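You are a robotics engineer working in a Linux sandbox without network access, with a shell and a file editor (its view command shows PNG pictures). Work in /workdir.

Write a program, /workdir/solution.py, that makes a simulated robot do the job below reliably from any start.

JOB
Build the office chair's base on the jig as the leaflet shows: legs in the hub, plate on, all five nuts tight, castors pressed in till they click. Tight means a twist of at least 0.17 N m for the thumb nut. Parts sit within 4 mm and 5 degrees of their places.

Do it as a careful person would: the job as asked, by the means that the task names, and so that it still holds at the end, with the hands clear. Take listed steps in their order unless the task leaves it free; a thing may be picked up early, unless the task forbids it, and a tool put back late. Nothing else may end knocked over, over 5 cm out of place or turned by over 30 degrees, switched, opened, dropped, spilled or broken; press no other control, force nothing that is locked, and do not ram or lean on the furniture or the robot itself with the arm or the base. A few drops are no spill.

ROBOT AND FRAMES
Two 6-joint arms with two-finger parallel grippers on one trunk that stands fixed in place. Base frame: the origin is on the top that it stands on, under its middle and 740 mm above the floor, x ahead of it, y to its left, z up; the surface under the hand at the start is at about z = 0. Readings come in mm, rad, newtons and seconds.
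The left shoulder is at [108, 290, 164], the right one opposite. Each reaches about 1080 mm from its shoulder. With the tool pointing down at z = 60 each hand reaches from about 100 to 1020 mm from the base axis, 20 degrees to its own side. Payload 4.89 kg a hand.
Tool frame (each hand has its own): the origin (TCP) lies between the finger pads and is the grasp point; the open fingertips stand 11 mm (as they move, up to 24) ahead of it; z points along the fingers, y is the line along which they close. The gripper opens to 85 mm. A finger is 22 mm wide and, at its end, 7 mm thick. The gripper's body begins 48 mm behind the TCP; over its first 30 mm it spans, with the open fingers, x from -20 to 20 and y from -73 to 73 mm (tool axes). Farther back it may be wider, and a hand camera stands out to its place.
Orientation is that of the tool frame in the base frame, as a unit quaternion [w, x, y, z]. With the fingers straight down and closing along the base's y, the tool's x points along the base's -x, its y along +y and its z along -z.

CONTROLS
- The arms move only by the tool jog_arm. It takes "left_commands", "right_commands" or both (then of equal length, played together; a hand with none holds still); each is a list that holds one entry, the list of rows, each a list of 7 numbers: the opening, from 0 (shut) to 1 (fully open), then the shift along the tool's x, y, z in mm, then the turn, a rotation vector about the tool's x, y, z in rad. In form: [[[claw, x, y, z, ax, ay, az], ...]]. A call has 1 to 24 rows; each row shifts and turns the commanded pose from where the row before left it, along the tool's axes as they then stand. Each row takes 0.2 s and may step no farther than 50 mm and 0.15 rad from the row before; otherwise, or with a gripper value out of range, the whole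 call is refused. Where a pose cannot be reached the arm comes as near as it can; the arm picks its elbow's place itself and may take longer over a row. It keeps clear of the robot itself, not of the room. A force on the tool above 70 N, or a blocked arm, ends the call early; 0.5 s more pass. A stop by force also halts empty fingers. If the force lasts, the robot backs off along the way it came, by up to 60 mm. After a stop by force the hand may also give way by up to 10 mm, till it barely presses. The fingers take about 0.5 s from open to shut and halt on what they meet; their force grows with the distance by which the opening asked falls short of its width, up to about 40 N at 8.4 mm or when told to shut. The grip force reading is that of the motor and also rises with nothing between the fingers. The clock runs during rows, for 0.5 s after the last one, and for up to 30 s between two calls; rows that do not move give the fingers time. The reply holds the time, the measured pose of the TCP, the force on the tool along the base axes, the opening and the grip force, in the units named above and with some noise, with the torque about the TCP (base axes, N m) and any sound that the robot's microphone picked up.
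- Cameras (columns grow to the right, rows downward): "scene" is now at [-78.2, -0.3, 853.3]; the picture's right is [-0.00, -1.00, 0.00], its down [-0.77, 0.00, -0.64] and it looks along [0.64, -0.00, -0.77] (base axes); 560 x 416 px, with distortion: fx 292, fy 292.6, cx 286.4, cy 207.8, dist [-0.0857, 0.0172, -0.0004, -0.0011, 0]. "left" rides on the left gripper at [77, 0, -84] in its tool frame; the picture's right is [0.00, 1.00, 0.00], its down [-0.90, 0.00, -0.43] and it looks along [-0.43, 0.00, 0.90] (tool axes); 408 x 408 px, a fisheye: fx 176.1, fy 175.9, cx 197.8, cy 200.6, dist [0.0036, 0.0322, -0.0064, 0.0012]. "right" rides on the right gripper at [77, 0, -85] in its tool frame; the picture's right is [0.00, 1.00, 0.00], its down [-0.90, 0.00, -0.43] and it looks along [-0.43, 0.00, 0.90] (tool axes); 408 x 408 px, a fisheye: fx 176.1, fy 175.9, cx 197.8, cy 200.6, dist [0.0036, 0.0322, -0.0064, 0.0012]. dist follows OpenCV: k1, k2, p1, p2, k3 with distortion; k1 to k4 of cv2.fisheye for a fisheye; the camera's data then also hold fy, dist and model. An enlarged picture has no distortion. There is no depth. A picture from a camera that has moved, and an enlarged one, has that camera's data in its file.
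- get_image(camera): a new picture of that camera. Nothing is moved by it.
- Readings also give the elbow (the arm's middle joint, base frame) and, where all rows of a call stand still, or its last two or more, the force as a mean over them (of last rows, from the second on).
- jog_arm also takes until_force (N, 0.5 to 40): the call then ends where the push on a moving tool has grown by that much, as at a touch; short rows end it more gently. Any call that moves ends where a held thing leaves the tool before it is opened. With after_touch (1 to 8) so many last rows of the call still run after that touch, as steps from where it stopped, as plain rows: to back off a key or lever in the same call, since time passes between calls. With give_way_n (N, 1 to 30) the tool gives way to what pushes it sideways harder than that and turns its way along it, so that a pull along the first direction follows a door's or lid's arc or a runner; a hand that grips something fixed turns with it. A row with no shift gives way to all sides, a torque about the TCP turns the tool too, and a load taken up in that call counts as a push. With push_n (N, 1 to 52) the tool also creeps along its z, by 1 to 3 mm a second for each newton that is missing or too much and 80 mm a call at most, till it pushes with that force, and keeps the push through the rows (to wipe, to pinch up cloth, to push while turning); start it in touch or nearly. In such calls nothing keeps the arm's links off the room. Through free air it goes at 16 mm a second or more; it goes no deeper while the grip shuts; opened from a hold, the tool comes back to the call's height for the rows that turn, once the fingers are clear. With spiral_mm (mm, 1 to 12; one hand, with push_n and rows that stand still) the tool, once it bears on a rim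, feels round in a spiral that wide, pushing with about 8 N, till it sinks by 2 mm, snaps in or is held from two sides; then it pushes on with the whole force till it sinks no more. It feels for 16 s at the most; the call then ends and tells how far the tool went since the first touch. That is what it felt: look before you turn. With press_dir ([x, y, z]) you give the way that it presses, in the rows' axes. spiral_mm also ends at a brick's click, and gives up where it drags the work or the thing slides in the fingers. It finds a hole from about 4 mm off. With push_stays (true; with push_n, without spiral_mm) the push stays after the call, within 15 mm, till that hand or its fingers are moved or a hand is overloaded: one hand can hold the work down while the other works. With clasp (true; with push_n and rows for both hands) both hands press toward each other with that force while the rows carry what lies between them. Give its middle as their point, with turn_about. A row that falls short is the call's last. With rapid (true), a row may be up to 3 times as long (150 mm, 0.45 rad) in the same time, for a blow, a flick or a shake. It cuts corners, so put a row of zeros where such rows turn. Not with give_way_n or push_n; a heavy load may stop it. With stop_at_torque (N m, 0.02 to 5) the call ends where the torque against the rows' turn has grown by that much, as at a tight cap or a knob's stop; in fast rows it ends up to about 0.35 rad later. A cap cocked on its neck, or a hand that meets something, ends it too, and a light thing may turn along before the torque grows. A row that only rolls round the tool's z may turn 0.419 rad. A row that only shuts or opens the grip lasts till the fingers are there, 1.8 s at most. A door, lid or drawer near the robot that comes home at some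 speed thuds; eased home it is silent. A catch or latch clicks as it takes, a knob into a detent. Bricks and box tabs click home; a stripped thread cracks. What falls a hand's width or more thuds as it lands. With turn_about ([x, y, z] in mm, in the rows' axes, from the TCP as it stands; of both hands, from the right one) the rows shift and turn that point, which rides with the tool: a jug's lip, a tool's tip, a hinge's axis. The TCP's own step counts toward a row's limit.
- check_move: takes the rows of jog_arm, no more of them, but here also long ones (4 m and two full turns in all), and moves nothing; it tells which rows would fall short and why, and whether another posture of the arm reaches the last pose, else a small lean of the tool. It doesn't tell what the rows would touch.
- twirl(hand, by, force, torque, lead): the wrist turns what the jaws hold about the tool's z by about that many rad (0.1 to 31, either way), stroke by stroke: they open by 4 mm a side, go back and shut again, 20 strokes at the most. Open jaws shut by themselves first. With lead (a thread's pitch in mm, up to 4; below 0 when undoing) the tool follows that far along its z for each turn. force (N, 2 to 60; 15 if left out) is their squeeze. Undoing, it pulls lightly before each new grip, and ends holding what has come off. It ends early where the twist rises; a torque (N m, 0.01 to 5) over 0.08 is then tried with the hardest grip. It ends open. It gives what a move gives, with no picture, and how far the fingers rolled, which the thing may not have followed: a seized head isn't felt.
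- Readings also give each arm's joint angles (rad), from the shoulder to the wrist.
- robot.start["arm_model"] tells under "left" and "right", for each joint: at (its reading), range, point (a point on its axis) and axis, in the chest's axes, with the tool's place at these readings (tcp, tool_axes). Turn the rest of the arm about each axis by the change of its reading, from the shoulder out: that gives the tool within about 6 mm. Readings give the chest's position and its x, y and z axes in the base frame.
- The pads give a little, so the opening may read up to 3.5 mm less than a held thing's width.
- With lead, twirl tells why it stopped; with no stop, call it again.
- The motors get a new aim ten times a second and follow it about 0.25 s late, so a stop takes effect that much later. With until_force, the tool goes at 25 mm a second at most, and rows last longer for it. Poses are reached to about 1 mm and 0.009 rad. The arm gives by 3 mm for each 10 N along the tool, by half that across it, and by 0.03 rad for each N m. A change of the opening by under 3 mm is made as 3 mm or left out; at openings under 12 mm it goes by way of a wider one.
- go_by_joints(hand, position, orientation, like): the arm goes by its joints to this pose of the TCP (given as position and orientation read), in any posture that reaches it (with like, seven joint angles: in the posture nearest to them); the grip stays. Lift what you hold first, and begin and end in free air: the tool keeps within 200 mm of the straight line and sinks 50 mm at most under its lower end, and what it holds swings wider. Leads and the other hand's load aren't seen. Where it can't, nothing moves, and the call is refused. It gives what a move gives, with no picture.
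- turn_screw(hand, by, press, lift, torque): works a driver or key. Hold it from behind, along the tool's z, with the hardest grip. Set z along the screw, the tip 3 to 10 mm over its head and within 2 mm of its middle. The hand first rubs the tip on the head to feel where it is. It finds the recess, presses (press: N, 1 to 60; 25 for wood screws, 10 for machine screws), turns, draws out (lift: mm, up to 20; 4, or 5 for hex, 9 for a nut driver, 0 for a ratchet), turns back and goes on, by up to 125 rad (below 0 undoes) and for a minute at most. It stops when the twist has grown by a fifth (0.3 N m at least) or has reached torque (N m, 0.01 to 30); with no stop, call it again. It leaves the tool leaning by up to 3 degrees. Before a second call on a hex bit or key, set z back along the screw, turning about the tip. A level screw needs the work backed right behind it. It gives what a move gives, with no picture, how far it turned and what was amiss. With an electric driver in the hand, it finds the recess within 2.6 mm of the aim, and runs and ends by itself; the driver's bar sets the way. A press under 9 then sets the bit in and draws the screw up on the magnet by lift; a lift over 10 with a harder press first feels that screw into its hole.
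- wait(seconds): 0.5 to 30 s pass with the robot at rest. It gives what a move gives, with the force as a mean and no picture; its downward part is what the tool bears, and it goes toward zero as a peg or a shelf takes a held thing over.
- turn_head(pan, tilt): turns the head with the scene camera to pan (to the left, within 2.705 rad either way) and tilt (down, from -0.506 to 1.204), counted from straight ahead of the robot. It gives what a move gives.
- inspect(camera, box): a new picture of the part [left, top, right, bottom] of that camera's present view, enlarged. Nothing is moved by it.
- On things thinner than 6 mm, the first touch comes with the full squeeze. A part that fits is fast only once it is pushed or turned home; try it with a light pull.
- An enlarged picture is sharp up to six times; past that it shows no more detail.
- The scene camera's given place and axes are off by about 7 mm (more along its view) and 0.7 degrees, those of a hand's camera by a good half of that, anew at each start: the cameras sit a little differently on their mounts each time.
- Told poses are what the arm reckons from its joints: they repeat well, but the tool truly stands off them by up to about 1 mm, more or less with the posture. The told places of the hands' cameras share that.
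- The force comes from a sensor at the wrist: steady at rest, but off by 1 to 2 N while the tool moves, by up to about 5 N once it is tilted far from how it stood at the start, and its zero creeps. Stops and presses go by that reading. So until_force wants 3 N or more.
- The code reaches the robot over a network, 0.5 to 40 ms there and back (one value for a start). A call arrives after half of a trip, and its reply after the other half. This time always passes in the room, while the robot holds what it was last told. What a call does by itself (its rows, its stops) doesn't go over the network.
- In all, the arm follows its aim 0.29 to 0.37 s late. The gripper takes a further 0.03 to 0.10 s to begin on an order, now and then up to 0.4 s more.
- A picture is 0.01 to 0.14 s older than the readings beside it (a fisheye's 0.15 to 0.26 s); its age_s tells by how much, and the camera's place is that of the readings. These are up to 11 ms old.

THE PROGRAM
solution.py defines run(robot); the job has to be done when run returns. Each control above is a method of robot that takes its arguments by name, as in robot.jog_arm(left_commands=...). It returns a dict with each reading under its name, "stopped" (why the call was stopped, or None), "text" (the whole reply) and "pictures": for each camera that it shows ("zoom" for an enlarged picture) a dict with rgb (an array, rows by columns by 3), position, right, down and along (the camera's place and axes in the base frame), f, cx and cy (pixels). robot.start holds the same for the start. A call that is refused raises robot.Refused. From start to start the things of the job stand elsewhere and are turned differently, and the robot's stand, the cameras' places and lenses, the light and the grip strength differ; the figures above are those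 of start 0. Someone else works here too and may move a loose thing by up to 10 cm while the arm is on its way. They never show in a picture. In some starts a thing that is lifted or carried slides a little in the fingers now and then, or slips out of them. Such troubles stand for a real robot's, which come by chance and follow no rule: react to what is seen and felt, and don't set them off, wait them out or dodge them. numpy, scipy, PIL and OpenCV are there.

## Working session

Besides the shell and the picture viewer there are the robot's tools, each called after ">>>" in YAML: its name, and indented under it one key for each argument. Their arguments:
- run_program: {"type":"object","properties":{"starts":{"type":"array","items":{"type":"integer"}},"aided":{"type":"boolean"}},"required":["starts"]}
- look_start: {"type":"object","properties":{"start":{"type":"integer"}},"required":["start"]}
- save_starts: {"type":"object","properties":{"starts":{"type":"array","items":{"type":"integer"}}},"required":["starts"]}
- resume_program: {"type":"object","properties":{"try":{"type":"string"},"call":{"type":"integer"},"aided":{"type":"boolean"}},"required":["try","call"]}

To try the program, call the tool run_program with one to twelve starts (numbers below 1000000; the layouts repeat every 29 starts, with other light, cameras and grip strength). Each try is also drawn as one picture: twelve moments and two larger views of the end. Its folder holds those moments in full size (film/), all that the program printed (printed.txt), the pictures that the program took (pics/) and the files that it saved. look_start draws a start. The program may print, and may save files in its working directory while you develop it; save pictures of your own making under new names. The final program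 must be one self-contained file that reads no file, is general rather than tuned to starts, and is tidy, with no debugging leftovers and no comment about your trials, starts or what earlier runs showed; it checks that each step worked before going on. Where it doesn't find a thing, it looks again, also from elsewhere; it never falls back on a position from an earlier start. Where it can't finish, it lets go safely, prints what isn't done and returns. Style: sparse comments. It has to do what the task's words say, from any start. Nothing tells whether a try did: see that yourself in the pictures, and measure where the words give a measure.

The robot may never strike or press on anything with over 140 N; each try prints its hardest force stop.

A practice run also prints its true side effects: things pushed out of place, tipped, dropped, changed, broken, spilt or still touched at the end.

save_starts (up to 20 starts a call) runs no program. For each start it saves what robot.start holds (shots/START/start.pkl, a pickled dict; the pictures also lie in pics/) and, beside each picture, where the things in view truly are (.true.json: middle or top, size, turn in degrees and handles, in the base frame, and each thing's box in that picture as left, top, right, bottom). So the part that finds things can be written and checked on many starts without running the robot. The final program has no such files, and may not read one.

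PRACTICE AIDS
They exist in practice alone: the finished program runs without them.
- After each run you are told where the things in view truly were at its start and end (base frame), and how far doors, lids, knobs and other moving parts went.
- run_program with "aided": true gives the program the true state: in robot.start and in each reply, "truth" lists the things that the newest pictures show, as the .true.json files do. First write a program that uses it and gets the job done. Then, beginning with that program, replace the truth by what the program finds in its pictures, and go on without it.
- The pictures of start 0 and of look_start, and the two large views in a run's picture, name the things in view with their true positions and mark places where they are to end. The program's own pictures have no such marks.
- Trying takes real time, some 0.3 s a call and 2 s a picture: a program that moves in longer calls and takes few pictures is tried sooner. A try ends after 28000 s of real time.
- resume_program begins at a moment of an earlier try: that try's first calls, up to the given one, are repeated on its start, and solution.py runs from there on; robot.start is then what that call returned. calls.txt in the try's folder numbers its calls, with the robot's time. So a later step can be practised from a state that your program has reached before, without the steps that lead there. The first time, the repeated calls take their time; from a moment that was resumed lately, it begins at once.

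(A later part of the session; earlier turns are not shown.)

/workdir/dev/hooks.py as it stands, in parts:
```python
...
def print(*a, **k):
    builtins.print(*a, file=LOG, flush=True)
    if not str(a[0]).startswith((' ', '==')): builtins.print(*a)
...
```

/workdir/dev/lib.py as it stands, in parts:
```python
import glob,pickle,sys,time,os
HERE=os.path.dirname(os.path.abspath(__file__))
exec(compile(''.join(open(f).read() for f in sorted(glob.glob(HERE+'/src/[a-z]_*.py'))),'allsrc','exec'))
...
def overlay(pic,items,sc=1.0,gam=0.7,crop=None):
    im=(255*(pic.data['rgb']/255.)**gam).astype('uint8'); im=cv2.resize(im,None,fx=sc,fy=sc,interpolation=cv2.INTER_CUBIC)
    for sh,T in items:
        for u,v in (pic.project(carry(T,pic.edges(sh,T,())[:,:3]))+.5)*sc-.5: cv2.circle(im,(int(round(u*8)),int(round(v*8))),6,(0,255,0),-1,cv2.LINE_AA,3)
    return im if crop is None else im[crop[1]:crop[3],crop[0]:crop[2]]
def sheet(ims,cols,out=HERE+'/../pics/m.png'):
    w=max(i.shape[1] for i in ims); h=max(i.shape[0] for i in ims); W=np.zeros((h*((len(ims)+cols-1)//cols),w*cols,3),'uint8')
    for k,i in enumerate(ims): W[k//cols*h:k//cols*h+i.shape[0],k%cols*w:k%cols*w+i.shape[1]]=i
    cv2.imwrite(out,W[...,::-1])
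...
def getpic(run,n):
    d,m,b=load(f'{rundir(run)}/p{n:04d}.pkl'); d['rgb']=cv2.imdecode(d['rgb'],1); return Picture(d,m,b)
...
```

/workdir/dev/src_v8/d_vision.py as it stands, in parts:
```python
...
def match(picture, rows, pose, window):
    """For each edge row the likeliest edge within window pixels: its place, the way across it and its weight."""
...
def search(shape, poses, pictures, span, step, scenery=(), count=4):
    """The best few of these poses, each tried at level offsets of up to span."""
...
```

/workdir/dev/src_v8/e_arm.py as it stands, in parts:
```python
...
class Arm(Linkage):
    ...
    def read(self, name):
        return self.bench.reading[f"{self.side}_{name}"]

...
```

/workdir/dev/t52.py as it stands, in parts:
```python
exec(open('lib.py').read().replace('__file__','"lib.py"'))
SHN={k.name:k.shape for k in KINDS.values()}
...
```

View /workdir/runs/046_start39/film.png

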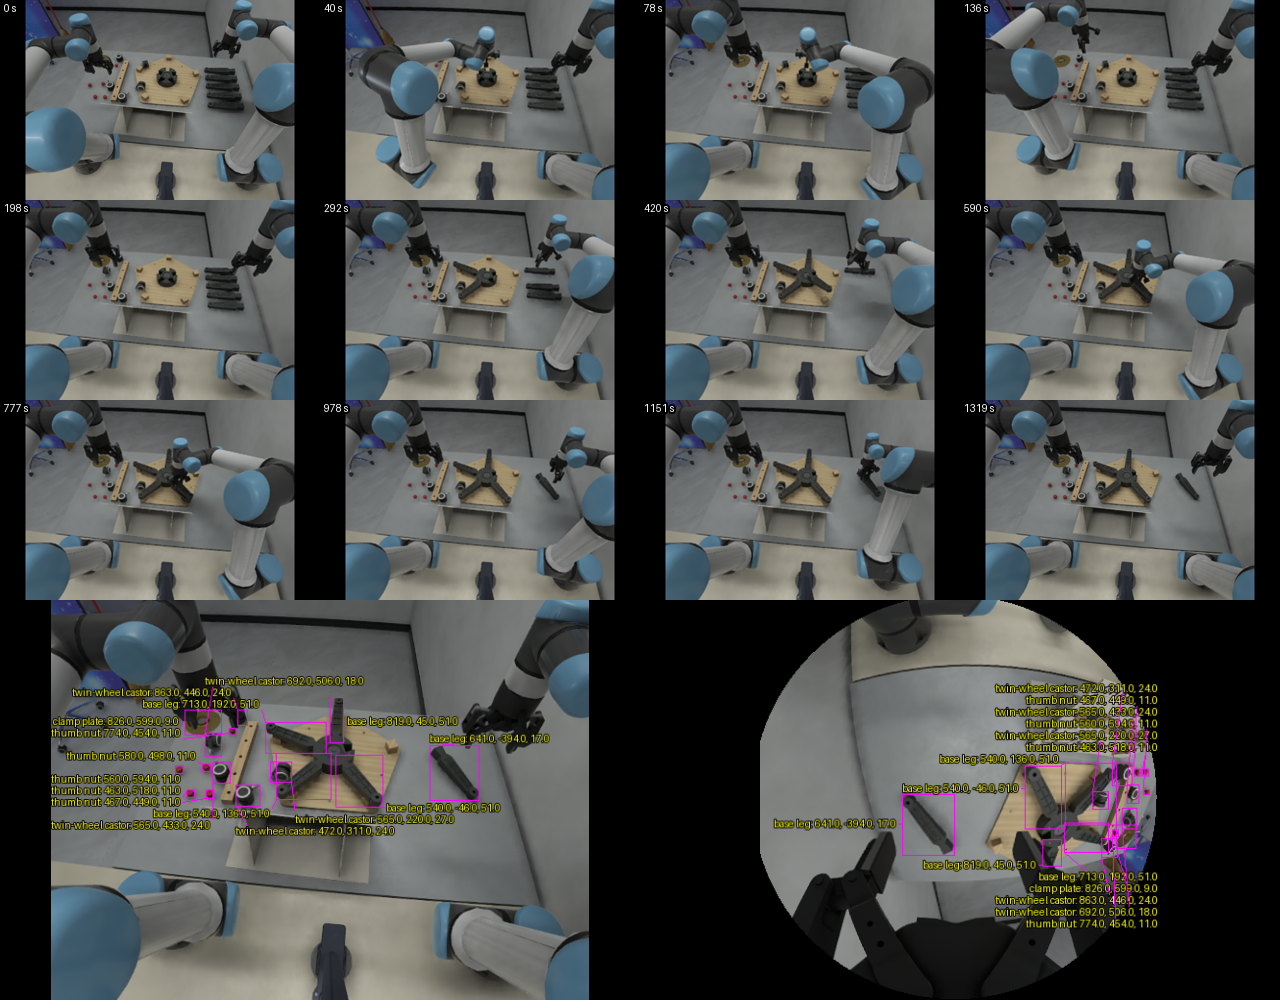

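```bash
cd /workdir/dev; awk '/== leg 4/{f=1} f' ../runs/046_start39/log.txt | sed -n 8,40p | cut -c1-250; sed -n '166,189p' ../runs/046_start39/calls.txt | cut -c1-200; cat src/c_models.py | sed -n 1,134p
```

```text
  insert #166 
    fitted leg [170] [ 0.6 -1.5 -3.1 -0.7  3.3  1.1] 0.34 -14 | est-true [ 2.5 -0.7  9.9] yaw -144.0 tilt 1
    fitted leg [170] [ 2.5  2.  -1.6  0.5  0.7  0.4] 0.83 28 | est-true [-0.5 -0.8  2.4] yaw -144.0 tilt 1
    fitted leg [170] [-1.7 -1.   6.1  0.4 -2.9  0.4] 0.82 24 | est-true [ 0.2 -0.2  1.2] yaw -144.0 tilt 1
    fitted leg [170] [ 2.3  1.8 -7.4  0.5  4.7  0.3] 0.82 22 | est-true [-0.7 -0.9  2.6] yaw -144.0 tilt 1
    fitted leg [170] [ 0.5  0.5 -4.   0.9  1.7  0.4] 0.60 9 | est-true [-2.4 -2.3  0. ] yaw -144.0 tilt 1
    fitted leg [172] [ 0.4 -0.  -0.6 -0.4  0.4 -0.2] 0.85 37 | est-true [-0.4 -0.   1.7] yaw -144.0 tilt 1
    hover hub [172] [ 1.3  0.7  0.   0.  -0.   0. ] 0.77 30 
    #174 t=372.7 jog_arm {'until_force': 5} p=[576.6, -19.0, 111.9] F=[-0.6, -0.8, -2.8] w=47.5 g=42.0 ['stopped in row 5 (right hand): TOUCH']
    #175 t=376.4 jog_arm {'push_n': 10, 'spiral_mm': 4} p=[574.6, -20.7, 88.1] F=[1.2, 0.8, -1.5] w=47.5 g=41.5 ['the right tool went since the first touch: [-1.6, -1.3, -23.1]', 'stopped in row 6 (right hand): it sank and bears again, or is held fro
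    #176 t=377.4 jog_arm {'until_force': 4} p=[574.6, -20.7, 88.2] F=[0.7, 0.5, -2.3] w=47.5 g=41.5 ['stopped in row 2 (right hand): TOUCH']
    fitted leg [177] [ 0.3  0.8 -4.7 -0.3  4.8  0. ] 0.86 33 | est-true [-0.9  0.3  1.7] yaw -144.0 tilt 5
    fitted leg [181] [ 1.6  1.   4.2  0.2 -4.2  0.2] 0.44 -7 | est-true [-6.6 -4.2  0.7] yaw -144.0 tilt 14
    fitted leg [181] [ 1.2  0.8 -3.8  0.2  2.4  0.3] 0.84 35 | est-true [-1.  -0.1  1.9] yaw -144.0 tilt 14
    fitted leg [181] [ 0.8  0.4 -3.8  0.5  1.3  0.3] 0.72 21 | est-true [-3.7 -2.1  1.9] yaw -144.0 tilt 14
    fitted leg [181] [-0.4 -0.2  1.9  0.2 -1.4  0.2] 0.84 38 | est-true [-0.5  0.4  0.9] yaw -144.0 tilt 14
    fitted leg [181] [-2.6 -1.9  3.8  0.4 -1.2  0.2] 0.59 5 | est-true [-2.5 -1.2 -0.4] yaw -144.0 tilt 14
    fitted leg [183] [ 0.8  0.3  1.4 -0.3 -0.2  0.1] 0.35 -12 | est-true [-7.3 -4.4  1.2] yaw -144.0 tilt 12
    fitted leg [183] [ 1.   0.6 -3.7  0.2  0.4 -0. ] 0.83 39 | est-true [-1.3 -0.1  1.6] yaw -144.0 tilt 12
    fitted leg [183] [-3.3 -2.4  3.2  0.   0.5 -0.1] 0.80 29 | est-true [0.1 1.1 0.2] yaw -144.0 tilt 12
    fitted leg [183] [-2.  -1.5  4.7 -0.2 -2.2 -0.1] 0.68 18 | est-true [-3.3 -1.3  1.5] yaw -144.0 tilt 12
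    fitted leg [183] [ 3.5  1.8 -3.9  2.3  1.9  0.2] 0.64 12 | est-true [-6.4 -4.3  3.3] yaw -144.0 tilt 12
    fitted leg [186] [-1.2 -1.2  0.5 -0.1  1.8  1.1] 0.20 -33 | est-true [-8.  -5.6  3.2] yaw -144.0 tilt 11
    fitted leg [186] [ 1.7  1.4 -1.8 -0.1  0.3 -0.1] 0.79 44 | est-true [-1.5 -0.4  2.3] yaw -144.0 tilt 11
    fitted leg [186] [-4.1 -2.7  3.8  0.   0.4 -0.2] 0.76 26 | est-true [-0.2  0.5  1.4] yaw -144.0 tilt 11
    fitted leg [186] [ 4.3  3.2 -2.5  0.5  1.3  0.1] 0.60 7 | est-true [-7.4 -4.7  4.3] yaw -144.0 tilt 11
    fitted leg [186] [-1.4 -0.7  0.8 -0.5 -0.5 -0.1] 0.45 -1 | est-true [-25.4 -17.5   7.5] yaw -144.0 tilt 11
leg 4: the leg has slid too far in the fingers
  lay_down #186 
    #187 t=397.4 jog_arm {'until_force': 14} p=[555.7, -34.7, 145.5] F=[-1.0, -0.2, 0.5] w=44.4 g=37.5 ['stopped in row 5 (right hand): TOUCH']
    #188 t=399.7 jog_arm {} p=[565.1, -86.0, 165.9] F=[-0.3, 0.4, 0.0] w=0.0 g=34.1 ['stopped in row 8 (right hand): the held thing left the tool']
  look_at #188 [565.1 -86.    0. ] 300
    recognise leg [191] -> [387.  -90.   15.6] ypr [ 21.6  -5.2 -81.5] 0.62 23 | est-true [-15.2  -1.6 -85.6] yaw -144.0 tilt 15 6.8s
166 356.5 s jog_arm
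167 362.1 s jog_arm
168 364.6 s jog_arm
169 366.0 s jog_arm
170 366.0 s inspect
171 369.9 s jog_arm
172 370.0 s inspect
173 371.1 s jog_arm
174 372.7 s jog_arm
175 376.4 s jog_arm
176 377.4 s jog_arm
177 377.5 s inspect
178 379.6 s jog_arm
179 382.0 s jog_arm
180 383.3 s jog_arm
181 383.4 s inspect
182 387.7 s jog_arm
183 387.8 s inspect
184 392.9 s jog_arm
185 394.3 s jog_arm
186 394.3 s inspect
187 397.4 s jog_arm
188 399.7 s jog_arm
189 402.9 s jog_arm


# ---------------------------------------------------------------- the parts and the bench

FIFTHS = [turn("z", 72 * k) for k in range(5)]
HUB_TOP = 62.0
STUD = turn("z", 36) @ shift(57.3)
SOCKET = shift(253.1, 0, 20.7)
AXLE = np.array([20.0, 0.0, 35.0])


def leg_shape():
    """In the hub's frame, as mounted along x."""
    shape = Shape(5)
    cuts = [(38.8, 18.5, 0, -39), (75.8, 12, 0, -39), (93.3, 24, 1.9, -29.4), (240.8, 17.75, 13.3, -5.1)]
    keel = [(38.8, 18.5, -39), (75.8, 12, -39), (93.3, 15.8, -37.5), (240.8, 9.5, -13.2)]
    sections = [np.vstack([box([x], [-half, half], [top, foot]), box([x], [-narrow, narrow], [low])])
                for (x, half, top, foot), (_, narrow, low) in zip(cuts, keel)]
    for pair in zip(sections, sections[1:]):
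        shape.solid(np.vstack(pair))
    socket = SOCKET[:3, 3]
    shape.solid(drum(socket, "z", 17.8, (-27, 0)))
    shape.ring(socket, "z", 17.8)
    shape.ring(socket, "z", 5.6, bright=1)
    shape.tube(socket - (0, 0, 20), socket, 17.8)
    shape.line((38.8, -18.5, 0), (38.8, 18.5, 0))

    def deck(x, y):
        return x, y, np.interp(x, (93.3, 240.8), (1.9, 13.3))

    for side in (-1, 1):
        shape.line(*[(x, side * half, top) for x, half, top, _ in cuts])
        shape.line(*[(x, side * half, foot) for x, half, _, foot in cuts])
        shape.line(*[(x, side * narrow, low) for x, narrow, low in keel[1:]])
        shape.line((38.8, side * 18.5, 0), (38.8, side * 18.5, -39))
        shape.line(deck(98.2, side * 15), deck(228.3, side * 15), bright=(0, side, 0))
        for near in 98.2 + 33.08 * np.arange(4):
            far = near + 30.88
            shape.line(deck(near, side * 2), deck(near, side * 13), bright=(-1, 0, 0))
            shape.line(deck(far, side * 2), deck(far, side * 13), bright=(1, 0, 0))
    return shape


def plate_shape():
    shape = Shape(5)
    shape.solid(drum((0, 0, 0), "z", 74, (0, 3), 30)).solid(drum((0, 0, 0), "z", 28, (3, 17)))
    shape.ring((0, 0, 3), "z", 74)
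    shape.ring((0, 0, 17), "z", 28)
    shape.ring((0, 0, 17), "z", 25)
    for fifth in FIFTHS:
        shape.ring(carry(fifth @ STUD, (0, 0, 3)), "z", 3.5)
    return shape


def nut_shape():
    shape = Shape(2)
    shape.solid(drum((0, 0, 0), "z", 11.6, (9.5, 21))).solid(drum((0, 0, 0), "z", 6.7, (0, 9.5)))
    angles = np.arange(33) * 360 / 32
    lobes = circle((0, 0, 0), "z", 11.75 + 0.55 * np.cos(np.radians(8 * angles))[:, None], angles)[0]
    for height in (9.5, 21):
        shape.line(*(lobes + (0, 0, height)))
    shape.ring((0, 0, 0), "z", 6.7)
    shape.tube((0, 0, 0), (0, 0, 9.5), 6.7)
    return shape


def castor_shape():
    """From the collar's seat, z toward the wheels and y along their axle."""
    shape = Shape(3)
    hood = circle(AXLE, "y", 28.5, np.linspace(93, 242, 7))[0]
    for side in (-1, 1):
        across = np.array([0, side, 0])
        shape.solid(np.vstack([drum(AXLE, "y", 25, (12 * side, 17 * side), 20), drum(AXLE, "y", 23.2, (7.4 * side, 24 * side), 20)]))
        shape.ring(AXLE + 24 * across, "y", 23.3, bright=-1)
        shape.ring(AXLE + 24 * across, "y", 17.6, bright=1)
        shape.ring(AXLE + 22 * across, "y", 28.5, (93, 242))
        shape.ring(AXLE + 7.4 * across, "y", 23.1, (-80, 80))
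        shape.tube(AXLE + 9.5 * across, AXLE + 21.5 * across, 24.8)
    shape.solid(np.vstack([hood + (0, 22, 0), hood - (0, 22, 0)]))
    shape.tube(AXLE - (0, 22, 0), AXLE + (0, 22, 0), 28.5, arc=(hood[[0, -1]].mean(0) - AXLE) / 28.5)
    for end in (*hood[[0, -1]], *circle(AXLE, "y", 26, (93, 242))[0]):
        shape.line(end - (0, 22, 0), end + (0, 22, 0))
    shape.solid(drum((0, 0, 0), "z", 5.5, (-22, 0), 10)).solid(drum((0, 0, 0), "z", 8.4, (0, 33), 10))
    shape.tube((0, 0, -19), (0, 0, 0), 5.5)
    shape.tube((0, 0, 2), (0, 0, 26), 8.3)
    for height, radius in ((-22, 3.8), (2, 8.3)):
        shape.ring((0, 0, height), "z", radius)
    return shape


def hub_shape():
    """From the middle of its top."""
    shape = Shape(4)
    shape.solid(drum((0, 0, 0), "z", 74, (-HUB_TOP, -40), 20))
    shape.solid(np.vstack([carry(fifth, box([38.3], [-19.2, 19.2], [-40, 0])) for fifth in FIFTHS]))
    shape.ring((0, 0, -3.8), "z", 23.1)
    for k, fifth in enumerate(FIFTHS):
        shape.line(*carry(fifth, [(72.8, -13.3, 0), (38.3, -19.2, 0), (38.3, 19.2, 0), (72.8, 13.3, 0)]))
        shape.ring((0, 0, 0), "z", 74, (72 * k + 10.4, 72 * k + 61.6))
        wedge = np.vstack([circle((0, 0, 0), "z", 74, np.linspace(10.4, 61.6, 5))[0],
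                           circle((0, 0, 0), "z", 42.8, [26.6, 45.4])[0]])
        shape.solid(carry(fifth, np.vstack([wedge, wedge - (0, 0, 40)])))
        shape.solid(carry(fifth @ STUD, drum((0, 0, 0), "z", 3, (0, 10), 6)))
    return shape


def jig_shape():
    """The board, its five blocks and the strip beside it, from the table under the hub."""
    shape = Shape(12)
    shape.solid(np.vstack([carry(fifth, box([-218], [-150, 150], [0, 12])) for fifth in FIFTHS]))
    for fifth in FIFTHS:
        shape.solid(carry(fifth, box([206, 241], [-20, 20], [12, 47])))
        shape.line(*carry(fifth, [(-218, -140, 12), (-218, 140, 12)]))
    return shape.solid(box([-223, 156], [316, 354], [0, 28.5]))


def leaflet_shape():
    """The leaflet on its stand, from the middle of its lower edge."""
    shape = Shape(14)
    shape.solid(np.vstack([box([0, -3], [-210, 210], [4]), box([-151, -154], [-210, 210], [263])]))
    shape.solid(box([-190, 0], [-210, 210], [0, 4]))
    shape.line((0, -210, 4), (-151, -210, 263), (-151, 210, 263), (0, 210, 4), (0, -210, 4))
    shape.line((-20, -210, 4), (-190, -210, 4), (-190, 210, 4), (-20, 210, 4))
    for side in (-131, 131):
        shape.solid(np.vstack([box([-180, 0], [side - 1, side + 1], [4]), box([-122], [side - 1, side + 1], [205])]))
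        shape.line((-40, side + np.sign(side), 4), (-180, side + np.sign(side), 4))
    return shape


LEG, PLATE, NUT, CASTOR = leg_shape(), plate_shape(), nut_shape(), castor_shape()
HUB, JIG, LEAFLET = hub_shape(), jig_shape(), leaflet_shape()
ROOM = Shape().solid(box([-2000, 2000], [-2000, 2000], [-100, 0])).solid(box([-2000, 2000], [-900, -630], [0, 2000]))
MAST = Shape().solid(box([-160, 20], [-60, 60], [0, 950]))
PARKED = Shape().solid(box([270, 510], [-480, -235], [365, 700])).solid(box([-180, 165], [-510, -175], [0, 700]))
```

```bash
cd /workdir/dev; cat > leglog.py <<'EOF'
import sys,re
n=0
for f in sys.argv[1:]:
    L=open(f).read().split('\n'); cur=None
    for i,l in enumerate(L):
        m=re.match(r'  take #\d+ \w+ (.*?) at',l)
        if m: cur=m[1]; tk=i
        if l.startswith('  insert') and cur==os.environ.get('K','leg') if (os:=__import__('os')) else 0:
            n+=1; j=i+1
            while j<len(L) and L[j].startswith('    '): j+=1
            blk=L[i:j+1]
            if any('spiral' in b for b in blk):
                print(f.split('/')[-2],re.search(r'w \S+ g \[.*?\] ypr \[.*?\]',L[tk])[0],L[tk].split('ypr')[-1])
                last=None
                for b in blk[1:]:
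                    if 'fitted' in b:
                        m=re.match(r'\s+fitted \w+.*? \[(\d+)\] (\[.*?\]) (\S+) (\S+) \| est-true (.*)',b); 
                        if last is None or last[1]!=m[1] or float(m[4])>float(last[4]):
                            if last is not None and last[1]!=m[1]: print('     fit',last[1],last[2],last[3],last[5])
                            last=m
                        continue
                    if last is not None: print('     fit',last[1],last[2],last[3],last[5]); last=None
                    b=re.sub(r"jog_arm|t=\S+|w=\S+ g=\S+|stopped in row \d+ \(\w+ hand\):|the \w+ tool went since the first touch:",'',b); print('  ',b.strip()[:150])
print(n,'inserts')
EOF
python3 leglog.py ../runs/04[0-6]_*/log.txt | grep -v "^$" | awk '/046_start39/{c++} c<2' | cut -c1-170 | head -90; python3 leglog.py ../runs/04[0-6]_*/log.txt | tail -1
```

```text
040_start0 w 47.3 g [114.1   0.    0.8] ypr [180. -10. 180.]  [72.  0.  0.]
     fit 89 [-0.4  0.7  0.2 -0.8 -1.  -0.4] 0.81 [-1.5 -0.8  3.1] yaw 71.0 tilt 0
   hover hub [89] [-1.1 -1.6  0.2 -0.   0.   0. ] 0.89 71
   #91   {'until_force': 5} p=[700.0, 202.5, 92.6] F=[0.1, 0.6, -2.8]  [' TOUCH']
   #92   {'push_n': 10, 'spiral_mm': 4} p=[701.3, 209.1, 61.1] F=[-8.0, 4.9, 10.0]  [' [1.3, 7.7, -2.5]']
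     fit 93 [ 0.1  0.  -3.8 -0.3  3.6 -0.1] 0.91 [-1.7 -1.3  3.3] yaw 73.0 tilt 0
   -> depth [-2.1 -0.1  1.4 -0.6 -0.   0.7]
040_start13 w 47.3 g [114.1   0.    0.8] ypr [180. -10. 180.]  [-0.1  0.   0. ]
     fit 165 [ 0.2 -0.   0.2  0.1 -0.7  0.2] 0.81 [ 1.  -0.1  0.9] yaw 0.0 tilt 1
   hover hub [165] [-0.2  0.2 -0.   0.  -0.  -0. ] 0.89 84
   #167   {'until_force': 5} p=[730.3, -105.8, 70.1] F=[-0.3, 0.9, -2.6]  [' TOUCH']
   #168   {'push_n': 10, 'spiral_mm': 4} p=[730.0, -106.0, 62.3] F=[-0.3, 0.3, -1.2]  [' [-0.3, -0.3, -7.5]', ' it sank and bears again, or is held from 
     fit 169 [-0.5 -0.2  0.4 -1.1 -0.2 -0.2] 0.83 [ 0.5 -0.3  1.9] yaw 0.0 tilt 0
   -> depth [-0.1  0.4 -2.  -0.6 -0.7 -0.2]
040_start14 w 47.3 g [112.   0.   1.] ypr [180.   0. 180.]  [72.  0.  0.]
     fit 98 [-0.1 -0.   0.7 -0.4 -0.   0.2] 0.91 [-0.6 -0.3  0.5] yaw 72.0 tilt 1
   hover hub [98] [-0.1 -0.2 -0.2  0.  -0.   0. ] 0.90 76
   #100   {'until_force': 5} p=[698.8, 150.7, 97.2] F=[0.7, 0.2, -2.5]  [' TOUCH']
   #101   {'push_n': 10, 'spiral_mm': 4} p=[699.9, 151.2, 90.1] F=[0.1, -0.3, -0.6]  [' [0.9, 0.4, -5.2]', ' it sank and bears again, or is held from two
     fit 102 [ 0.2  0.6  2.   0.2 -1.3  0.1] 0.82 [-0.  -0.8  0.6] yaw 72.0 tilt 12
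     fit 105 [-0.1  0.1  0.3  0.1  0.1  0.1] 0.83 [-0.6 -0.5  0.8] yaw 72.0 tilt 0
   hover hub [105] [-0.2 -0.4 -0.2  0.  -0.  -0. ] 0.94 66
   #107   {'until_force': 5} p=[698.1, 148.0, 63.1] F=[0.0, -1.8, -0.8]  [' TOUCH']
   -> depth [-0.8  0.1 -1.1 -0.1 -0.3 -0.1]
040_start16 w 47.3 g [112.   0.   1.] ypr [  0.   0. 180.]  [-144.    0.    0.]
     fit 173 [-1.2 -0.3  0.7  0.7  0.4  0.1] 0.76 [-1.5  0.4  1.8] yaw -144.0 tilt 0
   hover hub [173] [ 2.1  0.4  0.1  0.  -0.  -0.2] 0.73 22
   #175   {'until_force': 5} p=[576.1, -69.5, 102.9] F=[0.0, -0.2, -3.0]  [' TOUCH']
   #176   {'push_n': 10, 'spiral_mm': 4} p=[575.0, -69.9, 62.5] F=[0.1, 0.0, -1.9]  [' [-0.5, -0.1, -38.7]', ' it sank and bears again, or is held from t
     fit 177 [-0.4 -0.4 -0.6  0.2  1.  -0. ] 0.87 [-1.3 -0.   2.3] yaw -144.0 tilt 0
   -> depth [ 0.1 -0.5  1.1  0.7  0.2  0.3]
040_start16 w 47.3 g [112.   0.   1.] ypr [180.   0. 180.]  [-72.   0.   0.]
     fit 195 [-1.  -0.2  0.2 -0.1  0.  -0.4] 0.95 [-0.8 -0.1  2.2] yaw -72.0 tilt 0
   hover hub [195] [ 0.2  0.3  0.1  0.   0.  -0.1] 0.93 75
   #197   {'until_force': 5} p=[698.9, -110.3, 85.1] F=[0.7, 1.0, -2.9]  [' TOUCH']
   #198   {'push_n': 10, 'spiral_mm': 4} p=[700.2, -114.5, 61.7] F=[15.4, 6.6, -4.7]  [' [1.2, -4.1, -1.5]']
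     fit 199 [ 0.1  2.9  0.5  0.3 -0.2  0.7] 0.73 [ 0.1 -0.8  1.8] yaw -72.0 tilt 0
   -> depth [ 0.9  0.8 -2.   0.  -0.7 -0.2]
040_start34 w 47.3 g [112.   0.   1.] ypr [180.   0. 180.]  [-0.  0.  0.]
     fit 131 [ 0.5 -0.3  0.6  0.2 -0.1 -0. ] 0.84 [-0.1  0.   1.6] yaw 0.0 tilt 0
   hover hub [131] [-0.6 -0.  -0.1  0.  -0.  -0.2] 0.86 67
   #133   {'until_force': 5} p=[776.5, -55.4, 79.0] F=[-0.1, 1.4, -2.6]  [' TOUCH']
   #134   {'push_n': 10, 'spiral_mm': 4} p=[775.2, -54.8, 62.0] F=[0.2, 0.2, -2.2]  [' [-1.2, 0.8, 0.0]', ' it sank and bears again, or is held from two 
     fit 135 [ 0.1 -0.   0.   0.1  0.3  0. ] 0.78 [-0.3 -0.1  1.9] yaw 0.0 tilt 0
   -> depth [-1.3  0.  -0.9  0.1 -0.4  0.2]
040_start36 w 47.3 g [109.9   0.    0.8] ypr [180.  10. 180.]  [72.  0.  0.]
     fit 117 [-0.5  0.3  1.1  0.1 -0.2 -0.2] 0.79 [-1.2  0.2  0.7] yaw 72.0 tilt 0
   hover hub [117] [-0.4 -0.5 -0.2  0.  -0.   0. ] 0.89 56
   #119   {'until_force': 5} p=[798.8, 99.9, 68.5] F=[-0.2, 0.2, -3.9]  [' TOUCH']
   #120   {'push_n': 10, 'spiral_mm': 4} p=[799.0, 100.8, 60.5] F=[5.0, 0.1, -1.5]  [' [0.0, 0.9, -0.8]']
     fit 121 [ 0.1 -2.1  0.2  0.1  0.5 -0.5] 0.66 [-0.8  0.8  0.8] yaw 72.0 tilt 0
   -> depth [-1.1 -0.1  0.1 -0.5  0.4 -0.1]
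045_start12 w 47.3 g [112.   0.   1.] ypr [180.   0. 180.]  [-144.1    0.     0. ]
     fit 179 [ 0.6 -0.2  0.1  0.  -0.4  0.2] 0.88 [-0.5 -0.5  0.6] yaw -144.0 tilt 0
   hover hub [179] [-0.  -0.  -0.1 -0.   0.  -0. ] 0.84 68
   #181   {'until_force': 5} p=[624.1, -171.7, 99.8] F=[0.2, -0.1, -3.6]  [' TOUCH']
   #182   {'push_n': 10, 'spiral_mm': 4} p=[617.2, -177.0, 60.7] F=[8.0, 0.0, 5.1]  [' [-7.1, -5.5, -0.7]']
     fit 183 [-1.5  0.4  3.3  1.1 -3.  -1.3] 0.75 [ 0.7 -0.3 -0.4] yaw -144.0 tilt 0
   -> depth [ 0.8 -1.1 -0.3  1.   0.3  0.6]
045_start13 w 47.3 g [119.7   0.   -1.8] ypr [180. -40. 180.]  [-72.1   0.    0. ]
     fit 300 [ 0.8  0.3 -1.  -0.3  0.3 -0.1] 0.97 [ 0.7 -0.8  0.5] yaw -72.0 tilt 1
   hover hub [300] [-0.1 -0.3 -0.1 -0.  -0.   0. ] 0.80 68
   #302   {'until_force': 5} p=[652.1, -219.9, 67.9] F=[-1.3, 0.7, -2.3]  [' TOUCH']
   #303   {'push_n': 10, 'spiral_mm': 4} p=[651.1, -220.1, 59.5] F=[0.3, 1.3, -1.1]  [' [-1.1, 0.4, -5.4]', ' it sank and bears again, or is held from tw
     fit 304 [ 0.1  0.4 -0.2 -0.   0.6  0.4] 1.00 [ 0.6 -1.   0.4] yaw -72.0 tilt 0
   -> depth [-0.2  0.4 -0.6  0.7  0.3 -0.4]
045_start29 w 47.3 g [114.1   0.    0.8] ypr [180. -10. 180.]  [72.  0.  0.]
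     fit 94 [-0.9 -0.7 -3.2 -0.4  2.5  0. ] 0.91 [-0.4  0.3  2.1] yaw 72.0 tilt 4
   hover hub [94] [-0.5  0.2  0.1 -0.   0.   0. ] 0.97 99
   #96   {'until_force': 5} p=[700.3, 203.3, 88.0] F=[0.7, 1.7, -2.9]  [' TOUCH']
   #97   {'push_n': 10, 'spiral_mm': 4} p=[700.6, 206.4, 63.4] F=[13.9, -13.4, 3.0]  [' [-0.1, 3.4, -0.6]']
     fit 98 [-0.  -1.7  1.2  0.3 -0.2 -0.5] 0.92 [-1.4  0.3  1.4] yaw 72.0 tilt 0
   -> depth [ 1.4 -0.4  2.1  0.   1.   0.7]
045_start29 w 47.3 g [112.   0.   1.] ypr [180.   0. 180.]  [-0.  0.  0.]
     fit 156 [-0.4  0.4 -0.4 -0.2  0.2 -0.1] 0.76 [-0.1  0.7  2.1] yaw 0.0 tilt 1
   hover hub [156] [-0.5  0.6  0.  -0.   0.  -0.4] 0.89 76
   #158   {'until_force': 5} p=[776.6, 94.4, 75.2] F=[0.0, 1.4, -3.2]  [' TOUCH']
   #159   {'push_n': 10, 'spiral_mm': 4} p=[777.1, 93.9, 62.5] F=[0.6, 0.7, -2.5]  [' [0.0, -0.4, -0.2]', ' it sank and bears again, or is held from two 
     fit 160 [-0.9  1.1  0.3 -0.1  1.3  0.9] 0.81 [-0.2  0.8  1.8] yaw -1.0 tilt 0
   -> depth [-0.7  3.1  1.9 -0.2  0.7 -1.3]
045_start31 w 47.3 g [112.   0.   1.] ypr [  0.   0. 180.]  [-144.1    0.     0. ]
     fit 179 [0.8 0.6 0.8 1.  0.5 0.2] 0.83 [ 0.4 -0.1  1.8] yaw -144.0 tilt 1
   hover hub [179] [-1.2 -0.5 -0.   0.   0.  -0.2] 0.60 11
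   #181   {'until_force': 5} p=[523.4, -21.8, 71.9] F=[1.2, -0.6, -3.0]  [' TOUCH']
   #182   {'push_n': 10, 'spiral_mm': 4} p=[524.2, -20.6, 62.1] F=[-1.4, -1.6, -1.1]  [' [0.4, 0.6, -0.1]', ' it sank and bears again, or is held from tw
     fit 183 [-0.4  0.2 -0.6 -0.   0.4 -0.2] 0.90 [-0.5  0.5  1.6] yaw -145.0 tilt 0
   -> depth [-0.7  0.7  0.3  0.1  0.2 -0.7]
045_start34 w 47.3 g [112.   0.   1.] ypr [180.   0. 180.]  [-0.  0.  0.]
     fit 129 [ 0.4  0.1  0.8 -0.1 -0.1  0.1] 0.80 [-0.1  0.1  1.6] yaw 0.0 tilt 0
   hover hub [129] [-0.3  0.2 -0.1  0.  -0.  -0.3] 0.90 74
198 inserts
```

```bash
cd /workdir/dev; grep -n "stops so far" ../runs/046_start32/log.txt | head -1 | cut -c1-300; n=$(grep -n "stops so far" ../runs/046_start32/log.txt | head -1 | cut -d: -f1); sed -n "$((n-12)),$((n+6))p" ../runs/046_start32/log.txt | cut -c1-260; echo; awk '/== leg 3/{f=1} f' ../runs/046_start6/log.txt | grep -v fitted | head -44 | cut -c1-240
```

```text
264:    #362 t=1386.2 jog_arm {'until_force': 3} p=[637.3, -25.0, 98.8] F=[2.3, -5.1, -1.2] w=22.8 g=36.9 ['stops so far: 1, the hardest at 70 N', 'stopped in row 8 (left hand): the force on the tool passed its limit at 70 N (the readings are from after the stop)']
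    study nut [345, 348] [-1.5 -0.6  1.   0.2  0.4  0.9] 0.84 46 | est-true [-0.6 -0.9 -0.5] yaw -148.0 tilt 0
    recognise thumb nut [345, 348] -> [929.5 222.9   0.1] ypr [-35.   -0.8  -0.6] 0.87 49 | est-true [-0.5 -0.9 -0.4] yaw -148.0 tilt 0 0.8s
  take #348 left thumb nut at [929.5 223.1  10.6] cost 5.9 w 24 g [-12.6  12.6  27.5] ypr [-45. -55. 180.] to seat [647.7  -9.6  70.3] ypr [102.   0.   0.]
    glance nut [351] [ 0.3  0.8 -0.4 -0.   0.1  0.2] 0.88 23 | est-true [-0.2 -0.1 -0.8] yaw -148.0 tilt 0
    grip #353 w=22.5 F=[-0.3, 1.1, 2.8] T=[0.26, -0.04, -0.13]
   -> width 22.5
  start_thread #354 
    fitted nut [359] [-0.1 -0.8 -0.6  0.3  0.  -0.3] 1.00 15 | est-true [ 0.2 -1.  -0.4] yaw -11.0 tilt 1
    fitted nut [359] [ 0.4 -1.1 -0.5 -7.   4.1  6.7] 0.83 5 | est-true [ 0.7 -1.4 -0.3] yaw -11.0 tilt 1
    fitted nut [359] [-0.5 -0.5 -0.6  3.  -5.1 -5.9] 0.77 5 | est-true [-0.2 -0.7 -0.4] yaw -11.0 tilt 1
    hover plate [359] [ 0.3 -0.3  0.   0.  -0.   0. ] 0.90 29 | est-true [-0.3 -0.4 -0.5] yaw 18.0 tilt 0
    weigh #361 p=[638.9, -24.0, 104.9] F=[1.2, -2.1, -1.3]
    #362 t=1386.2 jog_arm {'until_force': 3} p=[637.3, -25.0, 98.8] F=[2.3, -5.1, -1.2] w=22.8 g=36.9 ['stops so far: 1, the hardest at 70 N', 'stopped in row 8 (left hand): the force on the tool passed its limit at 70 N (the readings are from after the stop)'
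    #363 t=1388.3 jog_arm {'push_n': 6} p=[635.6, -23.8, 98.8] F=[0.3, -3.8, 5.6] w=22.5 g=36.9 ['stops so far: 1, the hardest at 70 N']
    weigh #365 p=[635.5, -23.7, 98.8] F=[5.0, -8.5, -10.6]
    glance nut [369] [ 0.3  0.1 -0.7 -0.3  1.2 -0.6] 0.89 23 | est-true [-0.2 -1.5 -0.5] yaw -18.0 tilt 0
  tighten #369 
    glance nut [372] [-0.5 -0.1  0.1 -0.8  0.4 -2.2] 0.74 9 | est-true [ 0.1 -0.8 -0.3] yaw -18.0 tilt 0
    #374 t=1466.9 twirl {'hand': 'left', 'by': 31.0, 'lead': 1.0, 'torque': 0.26} p=[647.2, -9.2, 99.4] F=[-0.9, 0.4, -0.9] w=35.5 g=0.1 ['stops so far: 1, the hardest at 70 N', 'fingers rolled: 17.104', 'strokes: 6']

== leg 3 call 154 t=326.5 real 463 missing [0, 0, 0, 0]
    study leg [157, 159] [ 0.3 -0.2 -1.4 -1.1 -0.2  0.1] 0.91 215 | est-true [0.1 0.8 0.6] yaw 90.0 tilt 10
    recognise leg [157, 159] -> [ 810.1 -556.4   52.3] ypr [90.   9.5 -0.3] 0.91 218 | est-true [0.3 0.8 0.6] yaw 90.0 tilt 10 11.2s
  take #159 right leg at [ 810.3 -405.2   17.6] cost 11.4 w 47.3 g [112.   0.   1.] ypr [180.   0. 180.] to seat [765.5  -4.7  62. ] ypr [-72.   0.   0.]
    glance leg [162] [-0.  -0.   0.1  0.1  0.   0. ] 0.91 109 | est-true [0.2 0.7 0.7] yaw 90.0 tilt 10
    grip #164 w=47.3 F=[0.9, -0.7, 0.2] T=[0.08, 0.15, -0.02]
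   -> width 47.3
  insert #165 
    #166 t=353.2 jog_arm {} p=[810.9, -424.6, 143.2] F=[0.9, -1.5, 0.1] w=0.0 g=29.5 ['heard: thud', 'stopped in row 7 (right hand): the held thing left the tool']
leg 3: the right arm was stopped: stopped in row 7 (right hand): the held thing left the tool; the commanded pose is now the measured one
  look_at #166 [ 810.9 -424.6    0. ] 300
    recognise leg [169] -> [ 747.  -546.6   38.6] ypr [ 82.3   5.3 -88.9] 0.78 60 | est-true [-0.3  2.   2.1] yaw 82.0 tilt 90 7.0s
    study leg [172, 174] [-0.6 -0.4 -0.   0.2 -0.2  0.2] 0.93 224 | est-true [0.  0.7 0.3] yaw 90.0 tilt 10
    recognise leg [172, 174] -> [ 890.2 -556.4   52.3] ypr [90.   9.6  0.6] 0.93 226 | est-true [0.  0.7 0.3] yaw 90.0 tilt 10 7.0s
  take #174 right leg at [ 890.  -405.3   17.3] cost 12.0 w 47.3 g [114.1   0.    0.8] ypr [180. -10. 180.] to seat [765.5  -4.7  62. ] ypr [-72.   0.   0.]
    glance leg [176] [ 0.1  0.3  0.2 -0.1  0.   0. ] 0.83 80 | est-true [0.1 1.  0.5] yaw 90.0 tilt 10
    grip #178 w=47.3 F=[1.9, -1.1, 0.7] T=[0.06, 0.28, -0.11]
   -> width 47.3
  insert #179 
    hover hub [182] [-0.1  0.1 -0.1 -0.  -0.  -0. ] 0.91 88 
    #184 t=394.8 jog_arm {'until_force': 5} p=[800.3, -114.9, 63.7] F=[0.2, -0.1, -3.8] w=47.3 g=37.2 ['stopped in row 19 (right hand): TOUCH']
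   -> depth [ 0.4 -0.3  0.1  0.  -0.1 -0. ]
    study leg [191, 193] [ 0.5 -0.1  0.1 -0.2  0.4 -0.1] 0.87 215 | est-true [0.7 0.5 2.3] yaw -72.0 tilt 0
    recognise leg [191, 193] -> [766.1  -5.2  63.3] ypr [-72.1   0.3  -0.3] 0.87 216 | est-true [0.7 0.5 2.3] yaw -72.0 tilt 0 23.7s
  take #193 left leg at [ 813.7 -152.5   53.3] cost 1.3 w 47.3 g [107.9   0.    0.3] ypr [180.  20. 180.] to seat [765.5  -4.7  62. ] ypr [0. 0. 0.]
    glance leg [196] [ 0.  -0.2  0.3 -0.1 -0.2  0. ] 0.96 111 | est-true [0.8 0.3 2.6] yaw -72.0 tilt 0
    grip #198 w=47.3 F=[-3.4, -0.2, 0.1] T=[-0.02, 0.1, 0.0]
   -> width 47.3
  insert #199 
    hover hub [201] [-0.2 -1.   0.2  0.   0.   0.1] 0.84 44 
    #203 t=449.4 jog_arm {'until_force': 5} p=[872.6, -5.8, 63.4] F=[-0.2, 0.3, -2.8] w=47.3 g=37.5 ['stopped in row 19 (left hand): TOUCH']
   -> depth [-0.  -0.9  0.1 -0.2 -0.3 -0. ]
    glance leg [206] [ 0.1  0.4 -0.3  0.1  0.3  0.1] 0.89 94 | est-true [ 0.5 -0.1  2.5] yaw 0.0 tilt 0
== leg 4 call 206 t=452.7 real 605 missing [0, 0, 0, 0]
  make_room #206 cost inf
    study leg [211, 213] [-0.2 -0.6 -1.6 -1.5 -0.1 -0.9] 0.85 199 | est-true [-0.9  0.2  0.1] yaw 89.0 tilt 10
    recognise leg [211, 213] -> [ 727.5 -556.9   52.2] ypr [89.   9.7 -0.4] 0.87 199 | est-true [0.1 0.2 0.1] yaw 89.0 tilt 10 6.0s
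    study leg [216, 218] [-0.5 -2.  -3.2 -0.2  0.5 -3.2] 0.67 105 | est-true [-0.9 -0.  -1.1] yaw 82.0 tilt 90
    recognise leg [216, 218] -> [ 745.1 -548.8   26.6] ypr [ 81.8   2.  -90. ] 0.65 84 | est-true [-0.8  0.1 -0.8] yaw 82.0 tilt 90 6.2s
leg 4: there is no way to take a leg to its seat
  make_room #218 cost inf
    study leg [221, 223] [ 0.2  0.1  0.3 -0.1  0.1 -0. ] 0.86 195 | est-true [0.3 0.2 0.4] yaw 89.0 tilt 10
    recognise leg [221, 223] -> [ 727.6 -556.8   52.8] ypr [89.   9.8 -0.5] 0.86 195 | est-true [0.3 0.2 0.4] yaw 89.0 tilt 10 9.2s
    study leg [226, 228] [-0.4  0.1  0.2  1.1  0.1  0.1] 0.67 110 | est-true [-1.3  0.1 -0.9] yaw 82.0 tilt 90
```

```bash
cd /workdir/dev; ls ../runs/046_start6/film | tail -4; python3 - <<'EOF'
exec(open('lib.py').read().replace('__file__','"lib.py"'))
fs=sorted(glob.glob('../runs/046_start6/p0*.pkl')); ns=[int(f[-8:-4]) for f in fs][-8:]; print(ns)
sheet([overlay(getpic((46,6),n),[],1.0) for n in ns[-6:]],3)
EOF
```

```text
08_361s.png
09_458s.png
10_617s.png
11_750s.png
[316, 318, 320, 321, 323, 325, 326, 328]
```

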